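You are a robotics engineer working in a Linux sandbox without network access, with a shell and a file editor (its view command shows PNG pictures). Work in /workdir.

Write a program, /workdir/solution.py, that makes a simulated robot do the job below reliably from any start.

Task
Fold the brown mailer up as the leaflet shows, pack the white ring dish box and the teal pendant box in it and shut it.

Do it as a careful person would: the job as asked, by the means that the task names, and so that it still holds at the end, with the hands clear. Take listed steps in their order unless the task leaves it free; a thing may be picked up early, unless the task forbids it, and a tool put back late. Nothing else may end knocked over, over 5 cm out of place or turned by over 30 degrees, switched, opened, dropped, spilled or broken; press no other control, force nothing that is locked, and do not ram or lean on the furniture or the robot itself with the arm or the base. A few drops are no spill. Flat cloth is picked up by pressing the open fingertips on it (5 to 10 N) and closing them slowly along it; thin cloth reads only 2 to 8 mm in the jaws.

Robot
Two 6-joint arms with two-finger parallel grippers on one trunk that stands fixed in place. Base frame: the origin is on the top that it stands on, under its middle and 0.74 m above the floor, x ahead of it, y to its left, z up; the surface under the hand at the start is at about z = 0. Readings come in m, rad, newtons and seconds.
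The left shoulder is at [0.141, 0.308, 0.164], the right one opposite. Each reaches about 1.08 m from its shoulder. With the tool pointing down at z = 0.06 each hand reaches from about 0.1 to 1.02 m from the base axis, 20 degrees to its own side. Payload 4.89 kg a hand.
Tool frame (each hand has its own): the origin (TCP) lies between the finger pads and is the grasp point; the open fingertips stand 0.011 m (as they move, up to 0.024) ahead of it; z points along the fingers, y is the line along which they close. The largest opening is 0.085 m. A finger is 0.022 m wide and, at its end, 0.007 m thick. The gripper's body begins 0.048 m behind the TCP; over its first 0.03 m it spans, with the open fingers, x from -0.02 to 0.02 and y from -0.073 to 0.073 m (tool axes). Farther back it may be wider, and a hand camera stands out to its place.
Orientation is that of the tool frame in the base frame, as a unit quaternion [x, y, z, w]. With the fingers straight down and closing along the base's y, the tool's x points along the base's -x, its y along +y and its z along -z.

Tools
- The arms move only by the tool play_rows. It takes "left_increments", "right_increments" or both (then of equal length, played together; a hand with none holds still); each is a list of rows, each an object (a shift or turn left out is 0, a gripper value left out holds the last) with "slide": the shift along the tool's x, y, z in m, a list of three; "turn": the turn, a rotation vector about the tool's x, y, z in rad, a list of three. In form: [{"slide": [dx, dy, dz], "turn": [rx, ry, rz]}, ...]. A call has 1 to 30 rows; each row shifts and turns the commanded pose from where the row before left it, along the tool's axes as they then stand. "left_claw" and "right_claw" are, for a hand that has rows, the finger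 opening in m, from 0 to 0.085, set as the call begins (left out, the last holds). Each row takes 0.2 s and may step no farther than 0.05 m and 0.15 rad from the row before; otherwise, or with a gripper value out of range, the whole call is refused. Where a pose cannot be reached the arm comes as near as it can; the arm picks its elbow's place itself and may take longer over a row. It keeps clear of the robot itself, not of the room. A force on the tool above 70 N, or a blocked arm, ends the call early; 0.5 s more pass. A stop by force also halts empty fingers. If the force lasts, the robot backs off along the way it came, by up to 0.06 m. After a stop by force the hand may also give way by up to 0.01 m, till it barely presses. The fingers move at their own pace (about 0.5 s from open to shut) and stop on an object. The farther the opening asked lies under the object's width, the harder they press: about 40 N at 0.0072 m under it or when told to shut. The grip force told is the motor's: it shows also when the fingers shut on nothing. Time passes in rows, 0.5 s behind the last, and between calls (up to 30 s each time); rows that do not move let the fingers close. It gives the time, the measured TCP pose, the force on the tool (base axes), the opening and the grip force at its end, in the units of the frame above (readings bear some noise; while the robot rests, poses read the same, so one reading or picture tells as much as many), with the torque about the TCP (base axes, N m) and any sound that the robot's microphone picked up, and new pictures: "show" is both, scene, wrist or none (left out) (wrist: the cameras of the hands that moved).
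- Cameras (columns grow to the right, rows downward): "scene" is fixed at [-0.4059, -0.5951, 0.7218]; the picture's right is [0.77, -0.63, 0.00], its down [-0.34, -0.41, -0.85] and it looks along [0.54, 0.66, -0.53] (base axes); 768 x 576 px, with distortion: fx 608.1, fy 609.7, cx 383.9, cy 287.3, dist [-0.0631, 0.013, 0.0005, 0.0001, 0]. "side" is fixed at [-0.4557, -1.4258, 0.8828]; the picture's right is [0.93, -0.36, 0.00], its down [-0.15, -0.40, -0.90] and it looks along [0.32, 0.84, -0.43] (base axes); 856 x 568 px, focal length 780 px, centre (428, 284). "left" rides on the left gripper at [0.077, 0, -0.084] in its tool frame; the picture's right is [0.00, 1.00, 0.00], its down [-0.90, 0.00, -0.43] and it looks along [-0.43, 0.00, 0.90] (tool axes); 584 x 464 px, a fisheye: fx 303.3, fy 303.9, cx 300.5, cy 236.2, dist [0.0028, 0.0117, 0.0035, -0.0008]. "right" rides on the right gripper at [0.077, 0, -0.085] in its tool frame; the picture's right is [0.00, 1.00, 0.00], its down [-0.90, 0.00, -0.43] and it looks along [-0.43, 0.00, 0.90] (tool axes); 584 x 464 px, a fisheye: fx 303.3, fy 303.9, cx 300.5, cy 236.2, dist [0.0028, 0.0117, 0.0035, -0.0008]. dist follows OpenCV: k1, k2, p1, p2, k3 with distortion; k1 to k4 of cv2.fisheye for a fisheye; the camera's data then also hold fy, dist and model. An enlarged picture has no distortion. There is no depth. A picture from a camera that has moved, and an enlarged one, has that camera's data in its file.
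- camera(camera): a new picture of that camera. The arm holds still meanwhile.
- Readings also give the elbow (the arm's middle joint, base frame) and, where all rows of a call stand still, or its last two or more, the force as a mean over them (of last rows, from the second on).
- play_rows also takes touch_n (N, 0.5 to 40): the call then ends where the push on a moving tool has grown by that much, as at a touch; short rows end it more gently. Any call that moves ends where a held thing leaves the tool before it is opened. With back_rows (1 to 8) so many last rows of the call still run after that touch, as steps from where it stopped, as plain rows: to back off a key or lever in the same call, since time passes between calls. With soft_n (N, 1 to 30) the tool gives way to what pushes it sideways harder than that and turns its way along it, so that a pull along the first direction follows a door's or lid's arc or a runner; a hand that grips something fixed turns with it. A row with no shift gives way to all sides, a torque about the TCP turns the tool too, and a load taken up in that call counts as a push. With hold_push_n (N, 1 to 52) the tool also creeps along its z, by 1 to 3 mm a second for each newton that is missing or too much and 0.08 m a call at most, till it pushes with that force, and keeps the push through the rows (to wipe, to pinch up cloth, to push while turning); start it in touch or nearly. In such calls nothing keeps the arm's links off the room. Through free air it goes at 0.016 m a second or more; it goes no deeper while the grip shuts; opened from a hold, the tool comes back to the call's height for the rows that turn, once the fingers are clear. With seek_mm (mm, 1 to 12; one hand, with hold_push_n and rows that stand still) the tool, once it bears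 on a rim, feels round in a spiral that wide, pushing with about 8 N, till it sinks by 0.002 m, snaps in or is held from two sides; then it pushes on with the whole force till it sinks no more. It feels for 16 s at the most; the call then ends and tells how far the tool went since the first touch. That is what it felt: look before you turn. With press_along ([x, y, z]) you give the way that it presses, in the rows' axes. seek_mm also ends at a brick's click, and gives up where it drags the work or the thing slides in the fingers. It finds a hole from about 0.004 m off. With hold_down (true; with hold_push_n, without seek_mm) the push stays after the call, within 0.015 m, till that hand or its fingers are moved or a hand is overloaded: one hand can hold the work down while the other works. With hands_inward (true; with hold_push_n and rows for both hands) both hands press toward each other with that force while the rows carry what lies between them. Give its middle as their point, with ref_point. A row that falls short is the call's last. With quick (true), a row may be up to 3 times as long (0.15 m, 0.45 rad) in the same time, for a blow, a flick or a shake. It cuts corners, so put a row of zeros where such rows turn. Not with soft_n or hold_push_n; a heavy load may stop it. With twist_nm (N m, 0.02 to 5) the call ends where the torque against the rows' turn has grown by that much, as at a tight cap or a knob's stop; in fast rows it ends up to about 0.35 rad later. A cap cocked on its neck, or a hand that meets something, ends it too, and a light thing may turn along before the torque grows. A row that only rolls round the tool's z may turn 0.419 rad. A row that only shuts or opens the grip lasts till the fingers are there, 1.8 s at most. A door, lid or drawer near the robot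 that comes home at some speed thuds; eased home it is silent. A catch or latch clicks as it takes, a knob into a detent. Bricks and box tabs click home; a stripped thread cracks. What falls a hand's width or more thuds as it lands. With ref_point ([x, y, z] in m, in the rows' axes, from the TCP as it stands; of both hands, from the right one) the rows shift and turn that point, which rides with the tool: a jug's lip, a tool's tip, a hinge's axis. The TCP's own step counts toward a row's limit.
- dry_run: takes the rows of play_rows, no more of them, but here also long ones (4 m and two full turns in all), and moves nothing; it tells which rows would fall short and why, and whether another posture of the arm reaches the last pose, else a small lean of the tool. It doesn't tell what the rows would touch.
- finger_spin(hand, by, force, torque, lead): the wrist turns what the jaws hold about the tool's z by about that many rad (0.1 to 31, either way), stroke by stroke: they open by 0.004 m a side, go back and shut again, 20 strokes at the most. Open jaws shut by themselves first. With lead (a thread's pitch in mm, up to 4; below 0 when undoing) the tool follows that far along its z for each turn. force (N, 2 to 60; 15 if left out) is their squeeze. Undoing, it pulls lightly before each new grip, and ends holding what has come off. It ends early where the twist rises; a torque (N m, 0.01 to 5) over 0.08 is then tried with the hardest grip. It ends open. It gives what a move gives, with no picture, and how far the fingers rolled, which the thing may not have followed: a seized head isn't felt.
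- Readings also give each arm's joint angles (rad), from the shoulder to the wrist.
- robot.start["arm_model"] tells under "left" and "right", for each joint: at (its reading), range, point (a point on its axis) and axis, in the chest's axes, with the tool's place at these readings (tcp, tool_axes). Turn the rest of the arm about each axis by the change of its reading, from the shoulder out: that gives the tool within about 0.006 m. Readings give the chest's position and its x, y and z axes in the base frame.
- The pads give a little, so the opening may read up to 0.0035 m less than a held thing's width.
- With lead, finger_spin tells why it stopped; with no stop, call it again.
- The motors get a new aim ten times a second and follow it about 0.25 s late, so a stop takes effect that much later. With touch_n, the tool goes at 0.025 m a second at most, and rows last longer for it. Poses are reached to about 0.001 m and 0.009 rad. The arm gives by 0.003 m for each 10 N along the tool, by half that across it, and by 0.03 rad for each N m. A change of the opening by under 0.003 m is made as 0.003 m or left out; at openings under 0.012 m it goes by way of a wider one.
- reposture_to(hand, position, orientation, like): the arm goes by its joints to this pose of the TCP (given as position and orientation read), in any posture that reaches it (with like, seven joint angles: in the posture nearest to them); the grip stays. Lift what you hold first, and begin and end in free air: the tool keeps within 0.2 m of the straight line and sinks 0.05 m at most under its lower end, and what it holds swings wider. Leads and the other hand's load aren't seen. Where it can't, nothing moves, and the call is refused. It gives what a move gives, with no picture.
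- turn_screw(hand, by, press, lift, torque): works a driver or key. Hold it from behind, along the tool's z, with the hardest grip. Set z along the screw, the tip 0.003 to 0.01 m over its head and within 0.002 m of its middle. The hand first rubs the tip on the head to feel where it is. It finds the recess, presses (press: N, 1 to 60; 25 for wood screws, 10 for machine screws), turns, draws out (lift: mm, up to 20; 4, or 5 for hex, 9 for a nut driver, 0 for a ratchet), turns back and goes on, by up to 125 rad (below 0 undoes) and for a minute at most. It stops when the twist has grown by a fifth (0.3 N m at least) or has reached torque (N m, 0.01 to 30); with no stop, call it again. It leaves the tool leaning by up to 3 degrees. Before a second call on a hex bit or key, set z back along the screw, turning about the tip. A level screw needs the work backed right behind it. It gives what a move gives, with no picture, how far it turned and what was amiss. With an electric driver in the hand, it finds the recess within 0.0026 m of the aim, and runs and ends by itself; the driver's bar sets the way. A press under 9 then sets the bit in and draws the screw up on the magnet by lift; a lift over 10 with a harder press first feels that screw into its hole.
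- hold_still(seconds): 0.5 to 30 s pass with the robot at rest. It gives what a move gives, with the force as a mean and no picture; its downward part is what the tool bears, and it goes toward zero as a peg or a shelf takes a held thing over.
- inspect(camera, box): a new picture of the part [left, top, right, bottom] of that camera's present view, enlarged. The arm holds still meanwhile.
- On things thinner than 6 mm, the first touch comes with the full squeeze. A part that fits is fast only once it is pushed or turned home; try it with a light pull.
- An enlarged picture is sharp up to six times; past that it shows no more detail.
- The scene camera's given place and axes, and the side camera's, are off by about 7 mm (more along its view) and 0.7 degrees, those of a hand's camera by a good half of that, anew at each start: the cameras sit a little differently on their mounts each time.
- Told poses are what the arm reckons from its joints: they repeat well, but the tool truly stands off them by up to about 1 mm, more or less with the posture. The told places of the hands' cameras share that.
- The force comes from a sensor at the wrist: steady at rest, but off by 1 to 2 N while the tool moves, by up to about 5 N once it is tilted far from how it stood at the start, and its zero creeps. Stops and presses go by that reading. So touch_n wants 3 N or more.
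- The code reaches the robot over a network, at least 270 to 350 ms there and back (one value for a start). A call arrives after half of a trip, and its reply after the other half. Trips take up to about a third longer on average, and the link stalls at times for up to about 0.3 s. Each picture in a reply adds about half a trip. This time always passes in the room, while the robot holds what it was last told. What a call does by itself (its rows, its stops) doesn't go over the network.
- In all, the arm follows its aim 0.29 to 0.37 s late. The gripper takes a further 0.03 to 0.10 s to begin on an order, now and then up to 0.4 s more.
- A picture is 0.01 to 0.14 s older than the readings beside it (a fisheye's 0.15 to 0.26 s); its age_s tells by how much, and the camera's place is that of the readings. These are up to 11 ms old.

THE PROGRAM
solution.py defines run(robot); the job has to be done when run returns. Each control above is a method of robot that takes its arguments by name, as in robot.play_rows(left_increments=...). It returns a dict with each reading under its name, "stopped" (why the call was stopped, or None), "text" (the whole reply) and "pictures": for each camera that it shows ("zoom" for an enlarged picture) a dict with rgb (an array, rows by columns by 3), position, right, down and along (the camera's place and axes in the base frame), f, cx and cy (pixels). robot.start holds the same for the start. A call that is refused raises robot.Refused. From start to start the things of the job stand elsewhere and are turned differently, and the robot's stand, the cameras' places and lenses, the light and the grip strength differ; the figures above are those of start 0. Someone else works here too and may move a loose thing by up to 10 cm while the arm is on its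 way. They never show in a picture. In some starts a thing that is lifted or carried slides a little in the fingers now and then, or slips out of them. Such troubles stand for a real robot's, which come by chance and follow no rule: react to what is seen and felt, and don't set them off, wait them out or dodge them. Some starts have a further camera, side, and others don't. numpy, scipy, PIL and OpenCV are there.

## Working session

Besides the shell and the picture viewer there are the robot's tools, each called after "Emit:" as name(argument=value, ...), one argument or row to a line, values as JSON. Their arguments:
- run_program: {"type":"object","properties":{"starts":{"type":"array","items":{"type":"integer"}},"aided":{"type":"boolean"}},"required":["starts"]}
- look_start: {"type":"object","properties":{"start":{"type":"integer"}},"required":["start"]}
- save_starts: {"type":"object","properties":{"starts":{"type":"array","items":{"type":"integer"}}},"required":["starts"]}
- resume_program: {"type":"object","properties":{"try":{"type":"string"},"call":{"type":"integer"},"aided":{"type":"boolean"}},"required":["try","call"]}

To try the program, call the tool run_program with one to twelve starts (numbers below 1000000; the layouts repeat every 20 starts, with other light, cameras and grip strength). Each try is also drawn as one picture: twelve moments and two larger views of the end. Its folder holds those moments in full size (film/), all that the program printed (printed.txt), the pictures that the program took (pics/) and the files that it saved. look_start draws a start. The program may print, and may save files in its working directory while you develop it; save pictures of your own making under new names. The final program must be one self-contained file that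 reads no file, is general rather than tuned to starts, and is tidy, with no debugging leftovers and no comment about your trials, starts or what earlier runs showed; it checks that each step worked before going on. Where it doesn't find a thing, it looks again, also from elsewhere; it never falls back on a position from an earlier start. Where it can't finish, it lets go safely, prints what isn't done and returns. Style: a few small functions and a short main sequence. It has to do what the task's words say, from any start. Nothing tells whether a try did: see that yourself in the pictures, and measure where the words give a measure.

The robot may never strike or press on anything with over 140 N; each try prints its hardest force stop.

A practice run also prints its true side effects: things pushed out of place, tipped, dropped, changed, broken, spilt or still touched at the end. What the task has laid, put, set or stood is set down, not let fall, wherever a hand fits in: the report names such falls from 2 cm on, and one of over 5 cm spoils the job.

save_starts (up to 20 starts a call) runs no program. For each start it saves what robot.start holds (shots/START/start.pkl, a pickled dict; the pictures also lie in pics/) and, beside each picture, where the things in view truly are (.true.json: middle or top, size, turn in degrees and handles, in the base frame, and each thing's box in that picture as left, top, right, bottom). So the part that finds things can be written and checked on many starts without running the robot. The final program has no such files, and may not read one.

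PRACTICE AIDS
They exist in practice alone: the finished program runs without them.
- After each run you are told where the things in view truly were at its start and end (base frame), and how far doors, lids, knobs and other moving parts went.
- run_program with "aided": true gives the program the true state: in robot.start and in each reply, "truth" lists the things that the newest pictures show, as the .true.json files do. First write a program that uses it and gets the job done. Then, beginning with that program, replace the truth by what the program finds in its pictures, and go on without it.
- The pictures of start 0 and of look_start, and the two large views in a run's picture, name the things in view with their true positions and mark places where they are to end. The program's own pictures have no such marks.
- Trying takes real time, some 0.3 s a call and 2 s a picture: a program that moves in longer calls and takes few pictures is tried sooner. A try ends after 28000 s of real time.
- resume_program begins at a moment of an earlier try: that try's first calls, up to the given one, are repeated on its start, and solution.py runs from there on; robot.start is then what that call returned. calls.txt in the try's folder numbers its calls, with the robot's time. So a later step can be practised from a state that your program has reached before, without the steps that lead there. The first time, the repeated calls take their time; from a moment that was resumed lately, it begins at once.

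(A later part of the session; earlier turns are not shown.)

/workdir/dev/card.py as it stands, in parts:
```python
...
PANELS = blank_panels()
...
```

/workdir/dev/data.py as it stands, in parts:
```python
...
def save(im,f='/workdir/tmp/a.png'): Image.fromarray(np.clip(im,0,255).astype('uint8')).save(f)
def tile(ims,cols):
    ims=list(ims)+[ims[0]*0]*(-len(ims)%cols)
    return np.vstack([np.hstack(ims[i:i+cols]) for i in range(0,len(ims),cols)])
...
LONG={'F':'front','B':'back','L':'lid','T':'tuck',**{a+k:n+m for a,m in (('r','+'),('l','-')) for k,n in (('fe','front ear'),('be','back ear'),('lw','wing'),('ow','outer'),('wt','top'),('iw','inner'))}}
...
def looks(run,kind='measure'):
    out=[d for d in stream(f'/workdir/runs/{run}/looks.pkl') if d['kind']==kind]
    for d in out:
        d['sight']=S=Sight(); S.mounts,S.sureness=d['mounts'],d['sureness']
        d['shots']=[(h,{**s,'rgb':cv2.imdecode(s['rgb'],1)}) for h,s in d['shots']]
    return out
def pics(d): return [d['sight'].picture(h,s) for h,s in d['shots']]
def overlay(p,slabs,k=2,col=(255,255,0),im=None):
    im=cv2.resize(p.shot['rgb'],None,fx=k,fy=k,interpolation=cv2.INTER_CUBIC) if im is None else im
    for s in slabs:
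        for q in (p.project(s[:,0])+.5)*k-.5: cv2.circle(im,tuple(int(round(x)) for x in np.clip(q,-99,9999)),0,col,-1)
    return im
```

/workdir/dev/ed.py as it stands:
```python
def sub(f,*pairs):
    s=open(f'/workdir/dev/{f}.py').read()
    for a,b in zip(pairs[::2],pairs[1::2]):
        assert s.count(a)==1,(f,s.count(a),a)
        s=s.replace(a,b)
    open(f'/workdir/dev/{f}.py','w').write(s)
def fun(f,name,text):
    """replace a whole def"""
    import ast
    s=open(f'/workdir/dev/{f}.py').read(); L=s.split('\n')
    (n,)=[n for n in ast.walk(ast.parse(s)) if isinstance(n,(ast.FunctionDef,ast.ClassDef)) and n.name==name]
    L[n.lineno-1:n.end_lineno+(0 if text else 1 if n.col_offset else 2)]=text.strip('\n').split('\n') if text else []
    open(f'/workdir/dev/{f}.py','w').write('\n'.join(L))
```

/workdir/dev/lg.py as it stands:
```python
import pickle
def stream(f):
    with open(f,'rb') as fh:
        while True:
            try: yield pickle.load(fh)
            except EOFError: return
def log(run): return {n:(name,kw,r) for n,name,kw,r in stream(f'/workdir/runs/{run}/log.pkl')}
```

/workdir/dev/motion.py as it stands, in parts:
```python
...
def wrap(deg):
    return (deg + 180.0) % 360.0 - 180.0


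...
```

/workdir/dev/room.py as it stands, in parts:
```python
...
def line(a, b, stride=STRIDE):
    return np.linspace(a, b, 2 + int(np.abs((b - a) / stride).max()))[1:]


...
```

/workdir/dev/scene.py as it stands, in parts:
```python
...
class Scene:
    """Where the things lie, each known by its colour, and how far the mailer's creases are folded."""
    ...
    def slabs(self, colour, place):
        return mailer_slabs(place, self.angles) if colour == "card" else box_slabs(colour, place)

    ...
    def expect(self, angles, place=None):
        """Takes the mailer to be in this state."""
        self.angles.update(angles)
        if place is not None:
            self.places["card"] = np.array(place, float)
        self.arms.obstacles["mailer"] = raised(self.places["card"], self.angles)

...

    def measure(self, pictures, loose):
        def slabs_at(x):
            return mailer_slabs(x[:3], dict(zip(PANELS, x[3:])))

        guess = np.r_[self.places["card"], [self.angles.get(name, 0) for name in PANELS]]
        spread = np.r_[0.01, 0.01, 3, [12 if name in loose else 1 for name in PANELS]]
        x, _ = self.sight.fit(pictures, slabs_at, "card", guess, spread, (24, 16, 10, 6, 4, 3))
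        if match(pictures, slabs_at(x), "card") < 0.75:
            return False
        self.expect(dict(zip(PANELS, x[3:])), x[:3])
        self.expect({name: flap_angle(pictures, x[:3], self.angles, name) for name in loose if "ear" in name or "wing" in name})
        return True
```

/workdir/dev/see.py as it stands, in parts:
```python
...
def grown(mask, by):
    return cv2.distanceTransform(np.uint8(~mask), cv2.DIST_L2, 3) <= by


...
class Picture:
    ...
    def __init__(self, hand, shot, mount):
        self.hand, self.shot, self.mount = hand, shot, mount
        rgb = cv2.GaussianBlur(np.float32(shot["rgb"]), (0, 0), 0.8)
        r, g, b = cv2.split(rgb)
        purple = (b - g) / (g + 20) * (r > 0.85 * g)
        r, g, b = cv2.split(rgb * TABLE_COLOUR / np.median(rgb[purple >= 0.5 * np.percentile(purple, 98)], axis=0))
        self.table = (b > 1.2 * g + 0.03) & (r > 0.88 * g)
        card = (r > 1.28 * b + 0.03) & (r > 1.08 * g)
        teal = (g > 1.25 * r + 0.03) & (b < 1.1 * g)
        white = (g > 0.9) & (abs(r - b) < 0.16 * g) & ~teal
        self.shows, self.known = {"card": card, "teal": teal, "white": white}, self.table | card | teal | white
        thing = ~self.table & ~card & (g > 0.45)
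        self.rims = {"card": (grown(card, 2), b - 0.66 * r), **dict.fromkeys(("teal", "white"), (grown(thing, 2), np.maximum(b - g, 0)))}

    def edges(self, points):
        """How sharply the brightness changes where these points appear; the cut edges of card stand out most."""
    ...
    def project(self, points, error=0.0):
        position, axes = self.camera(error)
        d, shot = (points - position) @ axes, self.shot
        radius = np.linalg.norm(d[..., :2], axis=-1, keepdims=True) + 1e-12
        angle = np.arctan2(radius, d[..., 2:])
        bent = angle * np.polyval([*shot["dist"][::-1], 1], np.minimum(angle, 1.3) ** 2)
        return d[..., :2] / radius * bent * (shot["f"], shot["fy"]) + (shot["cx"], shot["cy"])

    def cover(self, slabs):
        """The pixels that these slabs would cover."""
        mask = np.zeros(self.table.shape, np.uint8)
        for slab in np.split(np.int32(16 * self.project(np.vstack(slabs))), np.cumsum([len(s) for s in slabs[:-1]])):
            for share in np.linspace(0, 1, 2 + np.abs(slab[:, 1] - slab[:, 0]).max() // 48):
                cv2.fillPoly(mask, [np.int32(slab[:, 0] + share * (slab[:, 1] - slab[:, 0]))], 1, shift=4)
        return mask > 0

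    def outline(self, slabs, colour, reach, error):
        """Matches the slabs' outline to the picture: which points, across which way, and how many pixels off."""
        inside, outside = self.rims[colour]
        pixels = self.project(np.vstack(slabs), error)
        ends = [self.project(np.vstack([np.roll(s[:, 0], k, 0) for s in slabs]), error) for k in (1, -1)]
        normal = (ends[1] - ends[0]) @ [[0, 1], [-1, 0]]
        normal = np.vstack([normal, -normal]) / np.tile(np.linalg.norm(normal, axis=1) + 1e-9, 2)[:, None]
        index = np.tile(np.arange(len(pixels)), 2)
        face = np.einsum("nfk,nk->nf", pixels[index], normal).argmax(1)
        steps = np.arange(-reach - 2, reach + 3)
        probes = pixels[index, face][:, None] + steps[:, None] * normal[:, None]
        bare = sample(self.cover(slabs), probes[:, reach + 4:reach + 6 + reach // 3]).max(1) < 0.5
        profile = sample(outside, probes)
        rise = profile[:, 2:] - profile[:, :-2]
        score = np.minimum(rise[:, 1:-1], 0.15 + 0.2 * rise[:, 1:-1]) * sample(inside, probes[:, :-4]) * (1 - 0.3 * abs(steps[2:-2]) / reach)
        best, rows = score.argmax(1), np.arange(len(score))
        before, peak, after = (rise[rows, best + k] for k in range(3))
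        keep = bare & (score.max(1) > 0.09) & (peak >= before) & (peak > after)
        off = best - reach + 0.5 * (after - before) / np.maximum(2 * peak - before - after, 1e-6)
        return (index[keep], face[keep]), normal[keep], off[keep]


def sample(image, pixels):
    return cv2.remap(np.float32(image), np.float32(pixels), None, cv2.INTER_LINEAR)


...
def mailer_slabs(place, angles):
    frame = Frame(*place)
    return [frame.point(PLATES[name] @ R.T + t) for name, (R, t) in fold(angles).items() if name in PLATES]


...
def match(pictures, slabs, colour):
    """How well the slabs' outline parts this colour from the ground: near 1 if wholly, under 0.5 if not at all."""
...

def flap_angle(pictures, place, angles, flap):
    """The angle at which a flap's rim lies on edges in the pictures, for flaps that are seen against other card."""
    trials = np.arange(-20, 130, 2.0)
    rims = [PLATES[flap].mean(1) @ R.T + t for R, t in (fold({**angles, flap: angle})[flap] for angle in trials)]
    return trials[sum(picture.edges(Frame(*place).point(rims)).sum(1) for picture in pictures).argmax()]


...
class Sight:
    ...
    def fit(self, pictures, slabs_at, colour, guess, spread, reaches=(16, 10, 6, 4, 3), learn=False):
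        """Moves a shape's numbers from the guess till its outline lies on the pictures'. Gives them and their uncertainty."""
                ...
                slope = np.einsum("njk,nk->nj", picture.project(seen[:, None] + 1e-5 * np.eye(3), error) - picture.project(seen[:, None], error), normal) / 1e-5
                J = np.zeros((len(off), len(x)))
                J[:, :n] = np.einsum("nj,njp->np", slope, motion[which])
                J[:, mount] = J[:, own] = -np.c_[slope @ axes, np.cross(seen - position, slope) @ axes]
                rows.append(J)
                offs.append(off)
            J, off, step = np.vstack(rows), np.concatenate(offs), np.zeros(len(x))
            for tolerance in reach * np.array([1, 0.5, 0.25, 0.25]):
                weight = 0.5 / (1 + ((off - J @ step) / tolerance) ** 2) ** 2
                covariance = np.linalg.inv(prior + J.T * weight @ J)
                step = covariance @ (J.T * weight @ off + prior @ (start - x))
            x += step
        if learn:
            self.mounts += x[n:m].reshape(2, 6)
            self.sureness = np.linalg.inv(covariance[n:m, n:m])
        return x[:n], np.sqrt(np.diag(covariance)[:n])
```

View /workdir/tmp/a.png

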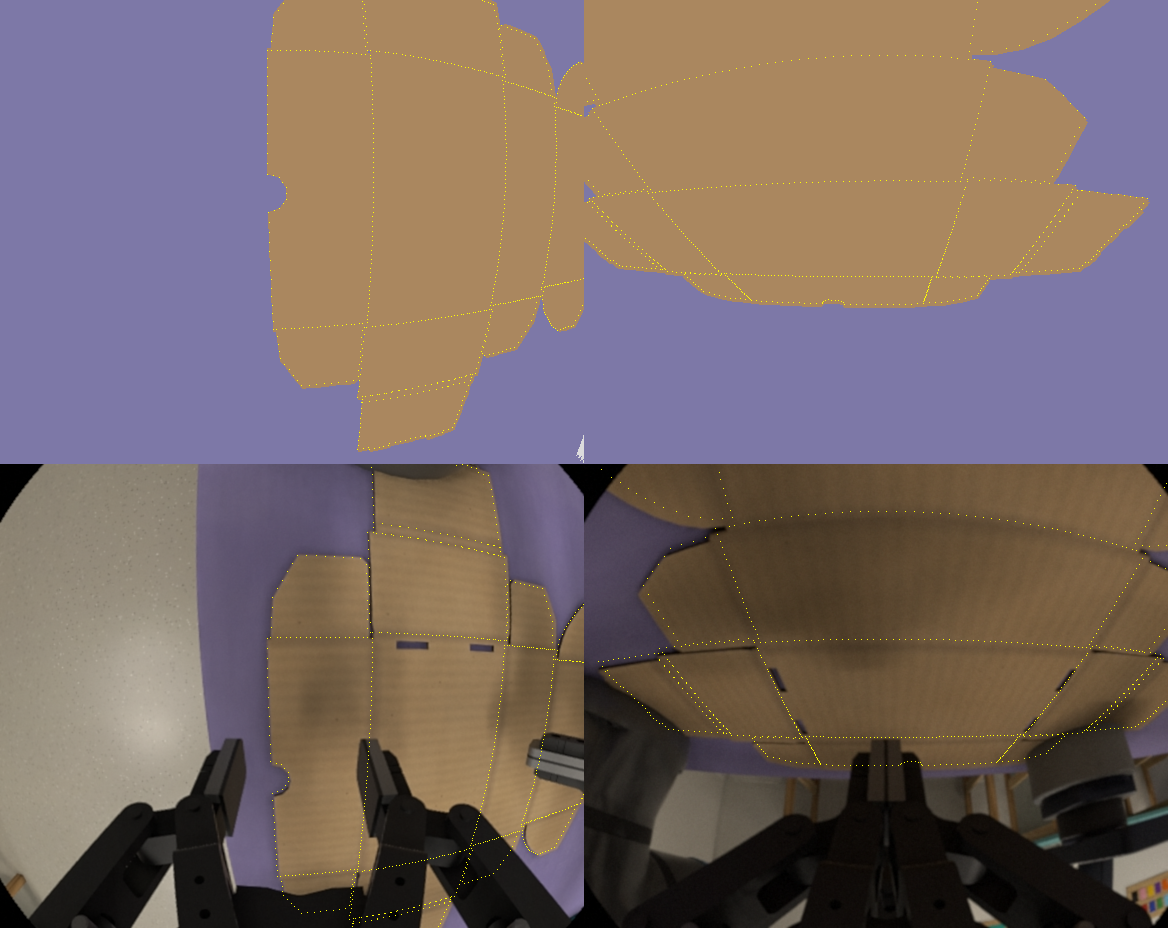

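```bash
cd /workdir/dev && cat > q1.py <<'EOF'
from data import *
d=looks('../tmp/smoke')[0]; P=pics(d)
f=lambda x: mailer_slabs(x[:3], dict(zip(PANELS, x[3:])))
g=np.r_[d['places']['card'],np.zeros(17)]
R=(24,16,10,6,4,3)
print(np.sqrt(np.diag(np.linalg.inv(d['sureness'])))*1000)
for k in range(1,7):
    x,s=d['sight'].fit(P,f,'card',g,np.r_[.01,.01,3,np.ones(17)],R[:k])
    print((x-g)[:2]*1000,np.round((x-g)[2:],1),[match([p],f(x),'card') for p in P])
for p in P:
    w,n,off=p.outline(f(g),'card',24,0); print(len(off),np.percentile(off,[0,5,25,50,75,95,100]))
EOF
OMP_NUM_THREADS=1 python3 q1.py
```

```text
[1.169 0.96  0.522 1.765 2.146 1.44  1.179 1.022 0.725 1.464 1.882 1.404]
[-0.799 -2.551] [ 0.   0.  -1.2 -1.6 -9.8  0.1 -0.9 -0.8  7.8 -0.8  0.3  0.3 -2.3  2.1  0.4 -2.4  1.4  1.7] [np.float64(0.814621409921671), np.float64(0.7521693121693122)]
[-2.423 -2.753] [ 0.1  0.2 -1.4 -3.5 -9.9 -0.5 -1.5 -0.4  4.7 -0.9  0.1  0.1 -1.3 -0.9  3.6 -2.5  1.3  1.3] [np.float64(0.7502979737783075), np.float64(0.7274841437632136)]
[-1.839 -3.225] [-0.3  0.3 -0.7 -5.4 -8.7 -0.9 -1.1 -1.   2.  -0.8  0.   0.  -0.8 -0.2  1.5 -1.5  0.6  0.7] [np.float64(0.7304851267718108), np.float64(0.7235703734965182)]
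[-1.276 -3.28 ] [-0.7 -0.2 -0.8 -6.1 -6.5 -0.4 -1.1 -0.3  0.7 -0.7  0.1  0.1 -0.3  1.2  0.6 -0.6  0.3  0.3] [np.float64(0.6665291812744896), np.float64(0.7194350758853288)]
[-0.872 -2.708] [-0.8 -1.3 -1.  -5.5 -4.4 -0.1 -1.   1.2  0.  -0.3  0.2  0.2  0.2  0.2 -0.1  0.4 -0.1 -0.1] [np.float64(0.6227544910179641), np.float64(0.7605690242436386)]
[-1.218 -1.514] [-0.6 -1.9 -1.3 -4.6 -2.8  0.  -0.6  0.2  0.   0.4  0.  -0.   0.5  0.  -0.2  0.7  0.1  0.1] [np.float64(0.6728082607815348), np.float64(0.7421800947867299)]
258 [-24.188 -21.752 -11.766   0.136   0.546   0.903   1.798]
199 [-24.188 -16.909   0.107   0.316   0.705   0.968   1.733]
```

```bash
cd /workdir/dev && cat > t3.py <<'EOF'
"""Looks of real runs from perturbed guesses."""
from data import *
rng=np.random.default_rng(1); E=[]; v='-v' in sys.argv
for run in [a for a in sys.argv[1:] if a[0]!='-']:
    for d in looks(run):
        T=d['T']
        if 'M' not in T or len(d['shots'])>2: continue
        M=np.array(T['M'])[[0,1,3]]; P=pics(d)
        for k in range(2):
            sc=Scene(type('A',(),{'obstacles':{}})); sc.sight=d['sight']
            sc.places={'card':M+rng.uniform(-1,1,3)*(.006,.006,2.5)}; sc.angles={n:a+(n in d['loose'])*rng.uniform(-6,6) for n,a in d['angles'].items()}
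            ok=sc.measure(P,d['loose']); e=(sc.places['card']-M)*(1000,1000,1); e[2]=wrap(e[2])
            ae={k:round(sc.angles.get(n,0)-T[k]) for k,n in LONG.items() if k in T and (n in d['loose'] or abs(sc.angles.get(n,0)-d['angles'].get(n,0))>3)}
            E.append([ok,*abs(e)])
            if v or not ok or abs(e).max()>2.5 or any(abs(x)>5 for x in ae.values()): print(run,d['n'],ok,np.round(e,1),ae,round(match(P,sc.slabs('card',sc.places['card']),'card'),2))
E=np.array(E); print(len(E),E.mean(0),np.percentile(E,90,axis=0))
EOF
export OMP_NUM_THREADS=1; python3 t3.py 042_start{0,5,7,10,19} > /tmp/a.txt &
sleep 3; python3 - <<'EOF'
from ed import *
sub('see','''        self.rims = {"card": (grown(card, 2), b - 0.66 * r), **dict.fromkeys(("teal", "white"), (grown(thing, 2), np.maximum(b - g, 0)))}
''','''        self.rims = {"card": (grown(card, 2), b - 0.66 * r), **dict.fromkeys(("teal", "white"), (grown(thing, 2), np.maximum(b - g, 0)))}
        self.backdrop = grown(self.table | (g > 0.8) & ~card, 1)
''',
'''        score = np.minimum(rise[:, 1:-1], 0.15 + 0.2 * rise[:, 1:-1]) * sample(inside, probes[:, :-4]) * (1 - 0.3 * abs(steps[2:-2]) / reach)
''','''        score = np.minimum(rise[:, 1:-1], 0.15 + 0.2 * rise[:, 1:-1]) * (1 - 0.3 * abs(steps[2:-2]) / reach)
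        score *= sample(inside, probes[:, :-4]) * sample(self.backdrop, probes[:, 4:])
''','weight = 0.5 / (1 +','weight = 1.5 / reach / (1 +')
EOF
python3 t3.py 042_start{0,5,7,10,19} > /tmp/b.txt; wait; tail -n 12 /tmp/a.txt /tmp/b.txt
```

```text
==> /tmp/a.txt <==
042_start7 93 True [ 1.7 -0.5 -0.1] {'B': -3, 'L': 2, 'T': -6} 0.96
042_start7 106 False [-0.  -5.6  1.7] {'B': 4, 'L': 10, 'T': 4} 0.46
042_start7 112 True [ 1.1  2.6 -0.4] {'F': 0} 0.97
042_start7 112 True [ 1.1  2.5 -0.4] {'F': 0} 0.97
042_start7 143 True [0.  1.3 0.4] {'row': 35, 'rwt': -4, 'riw': 5} 0.95
042_start7 143 True [0.  1.2 0.3] {'row': 36, 'rwt': 1, 'riw': -1} 0.96
042_start7 149 True [0.4 0.5 0.3] {'row': -45, 'rwt': -5, 'riw': 5} 0.96
042_start7 149 True [0.4 0.6 0.3] {'row': -45, 'rwt': -6, 'riw': 6} 0.96
50 [0.98  0.726 0.856 0.333] [1.    1.347 2.147 0.516]

==> /tmp/b.txt <==
042_start7 93 True [ 1.6 -0.6 -0.1] {'B': -3, 'L': 2, 'T': -7} 0.95
042_start7 106 False [-0.  -5.6  1.7] {'B': 4, 'L': 10, 'T': 4} 0.46
042_start7 112 True [ 1.2  2.6 -0.4] {'F': 0} 0.97
042_start7 143 True [-0.   1.3  0.4] {'row': 36, 'rwt': -4, 'riw': 4} 0.96
042_start7 143 True [0.  1.3 0.3] {'row': 36, 'rwt': 1, 'riw': -1} 0.95
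042_start7 149 True [0.4 0.5 0.3] {'row': -45, 'rwt': -4, 'riw': 5} 0.96
042_start7 149 True [0.4 0.5 0.3] {'row': -45, 'rwt': -5, 'riw': 6} 0.96
50 [0.98  0.698 0.866 0.326] [1.    1.211 2.128 0.52 ]
```

```bash
cd /workdir/dev && cat > q1.py <<'EOF'
from data import *
d=looks('042_start7')[5]; P=pics(d); T=d['T']
f=lambda x: mailer_slabs(x[:3], dict(zip(PANELS, x[3:])))
A=dict(d['angles']); A.update(back=T['B']+4,lid=T['L']+10,tuck=T['T']+4)
g=np.r_[np.array(T['M'])[[0,1,3]]+(0,-.0056,1.7),[A.get(n,0) for n in PANELS]]
R=(24,16,10,6,4,3)
for k in (1,2,6):
    x,s=d['sight'].fit(P,f,'card',g,np.r_[.01,.01,3,[12 if n in d['loose'] else 1 for n in PANELS]],R[:k])
    print((x-g)[:2]*1000,np.round((x-g)[2:],1),[match([p],f(x),'card') for p in P])
p=P[0]; im=overlay(p,f(g),1)
w,n,off=p.outline(f(g),'card',24,0); q=p.project(np.vstack(f(g))[w])
for a,b in zip(q,q+n*off[:,None]): cv2.line(im,tuple(np.int32(a)),tuple(np.int32(b)),(255,0,0))
save(tile([im,overlay(p,f(x),1,im=np.uint8(np.dstack([p.shows['card'],p.backdrop,p.table])*120))],2))
EOF
OMP_NUM_THREADS=1 python3 q1.py
```

```text
[0.384 7.258] [-1.5  0.  -0.  -7.6 18.8  0.1 -0.   0.   0.   0.   0.   0.  -0.  -0.1 -0.2 -0.1 -0.  -0. ] [np.float64(0.7136045772409408)]
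[0.373 7.548] [-1.6 -0.  -0.1 -5.9 13.8  0.   0.   0.   0.   0.1  0.1  0.1 -0.  -0.4  0.2 -0.2 -0.1 -0.1] [np.float64(0.718139534883721)]
[0.103 7.588] [-1.5 -0.   0.  -5.1 11.3  0.   0.1  0.   0.   0.1  0.1  0.1 -0.  -0.  -0.  -0.1 -0.  -0. ] [np.float64(0.7113496932515337)]
```

View /workdir/tmp/a.png

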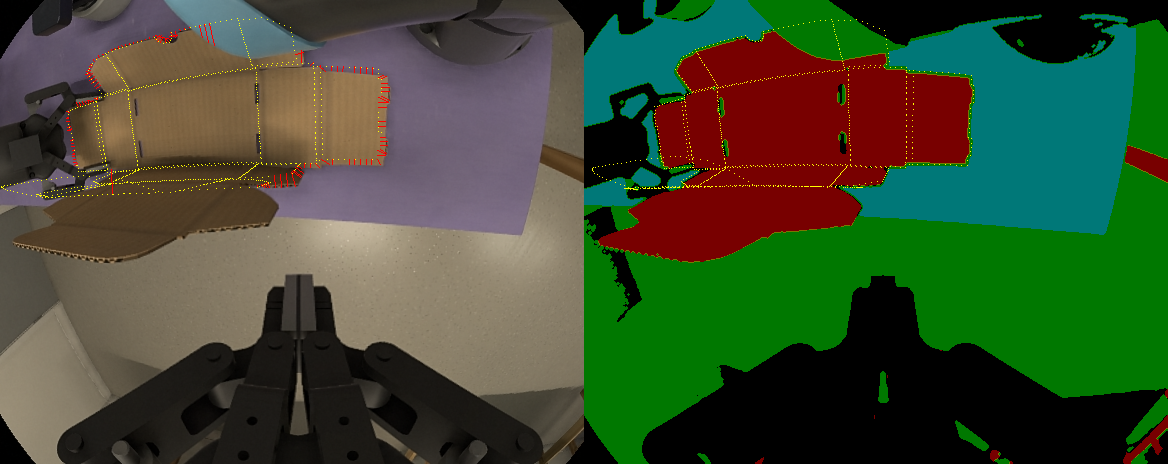

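```bash
cd /workdir/dev && python3 - <<'EOF'
from ed import *
sub('see','''def flap_angle(''','''def rough_angle(pictures, place, angles, crease):
    """The angle of a crease, as near its expected one as may be, at which the mailer covers the most card and the least else."""
    def merit(change):
        slabs = mailer_slabs(place, {**angles, crease: angles[crease] + change})
        return sum((1.0 * p.shows["card"] - p.backdrop)[p.cover(slabs)].sum() - 25 * abs(change) for p in pictures)

    return angles[crease] + max((change for change in range(-90, 31, 5) if angles[crease] + change > -15), key=merit)


def flap_angle(''')
fun('scene','measure','''
    def measure(self, pictures, loose):
        place, angles = self.places["card"], dict(self.angles)
        flaps = [name for name in loose if "ear" in name or "wing" in name]

        def slabs_at(x):
            return mailer_slabs(x[:3], dict(zip(angles, x[3:])))

        for name in loose:
            angles[name] = rough_angle(pictures, place, angles, name)
        spread = np.r_[0.01, 0.01, 3, [8 if name in loose else 1.5 for name in angles]]
        x, _ = self.sight.fit(pictures, slabs_at, "card", np.r_[place, list(angles.values())], spread, (24, 16, 10, 6, 4, 3))
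        if match(pictures, slabs_at(x), "card") < 0.75:
            return False
        self.expect(dict(zip(angles, x[3:])), x[:3])
        self.expect({name: flap_angle(pictures, x[:3], self.angles, name) for name in flaps})
        return True
''')
EOF
export OMP_NUM_THREADS=1; (cd ..; ./mk -o); python3 t3.py 042_start{0,5,7,10,19} > /tmp/a.txt & python3 m2.py 5 2>&1 | tail -5; wait; cat /tmp/a.txt; grep "HOLDS\|LOOK tuck" ../tmp/smoke/notes.txt
```

```text
FAILED Failed('an ear does not stay in') ['fold_sides:1131', 'fold_side:1107']
#142 let_go:1255 t=344.2 L[0,0,0]w33.0 r[0,0,0]w3.0 
Stopped: Failed('an ear does not stay in'). Not done: fold_s; fold_w; pack_b; shut_m.
t 347 pics 28 cpu 37
042_start7 93 True [ 1.6 -0.5 -0.1] {'B': -4, 'L': 3, 'T': -7} 0.95
042_start7 112 True [ 1.   2.5 -0.4] {'F': 0} 0.98
042_start7 143 True [0.  1.3 0.4] {'row': 36, 'rwt': -4, 'riw': 4} 0.96
042_start7 143 True [0.  1.3 0.4] {'row': 34, 'rwt': 3, 'riw': -1} 0.96
042_start7 149 True [0.4 0.5 0.3] {'row': -45, 'rwt': -4, 'riw': 4} 0.96
042_start7 149 True [0.4 0.6 0.3] {'row': -45, 'rwt': -4, 'riw': 5} 0.96
50 [1.    0.695 0.823 0.309] [1.    1.607 2.092 0.51 ]
```

```bash
cd /workdir/dev && python3 - <<'EOF'
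from ed import *
sub('m2',"real=[","G['run'].__globals__['flap_angle']=lambda p,pl,a,n:a[n]\nreal=[")
EOF
export OMP_NUM_THREADS=1; python3 m2.py 5 2>&1 | tail -5; grep "HOLDS\|LOOK tuck" ../tmp/smoke/notes.txt
```

```text
t 602 pics 50 cpu 68
   HOLDS white True None
   HOLDS teal True None
   LOOK tuck_lid:1238 True [  0.217  -0.004 -89.701] F:82 B:87 L:90 T:90
```

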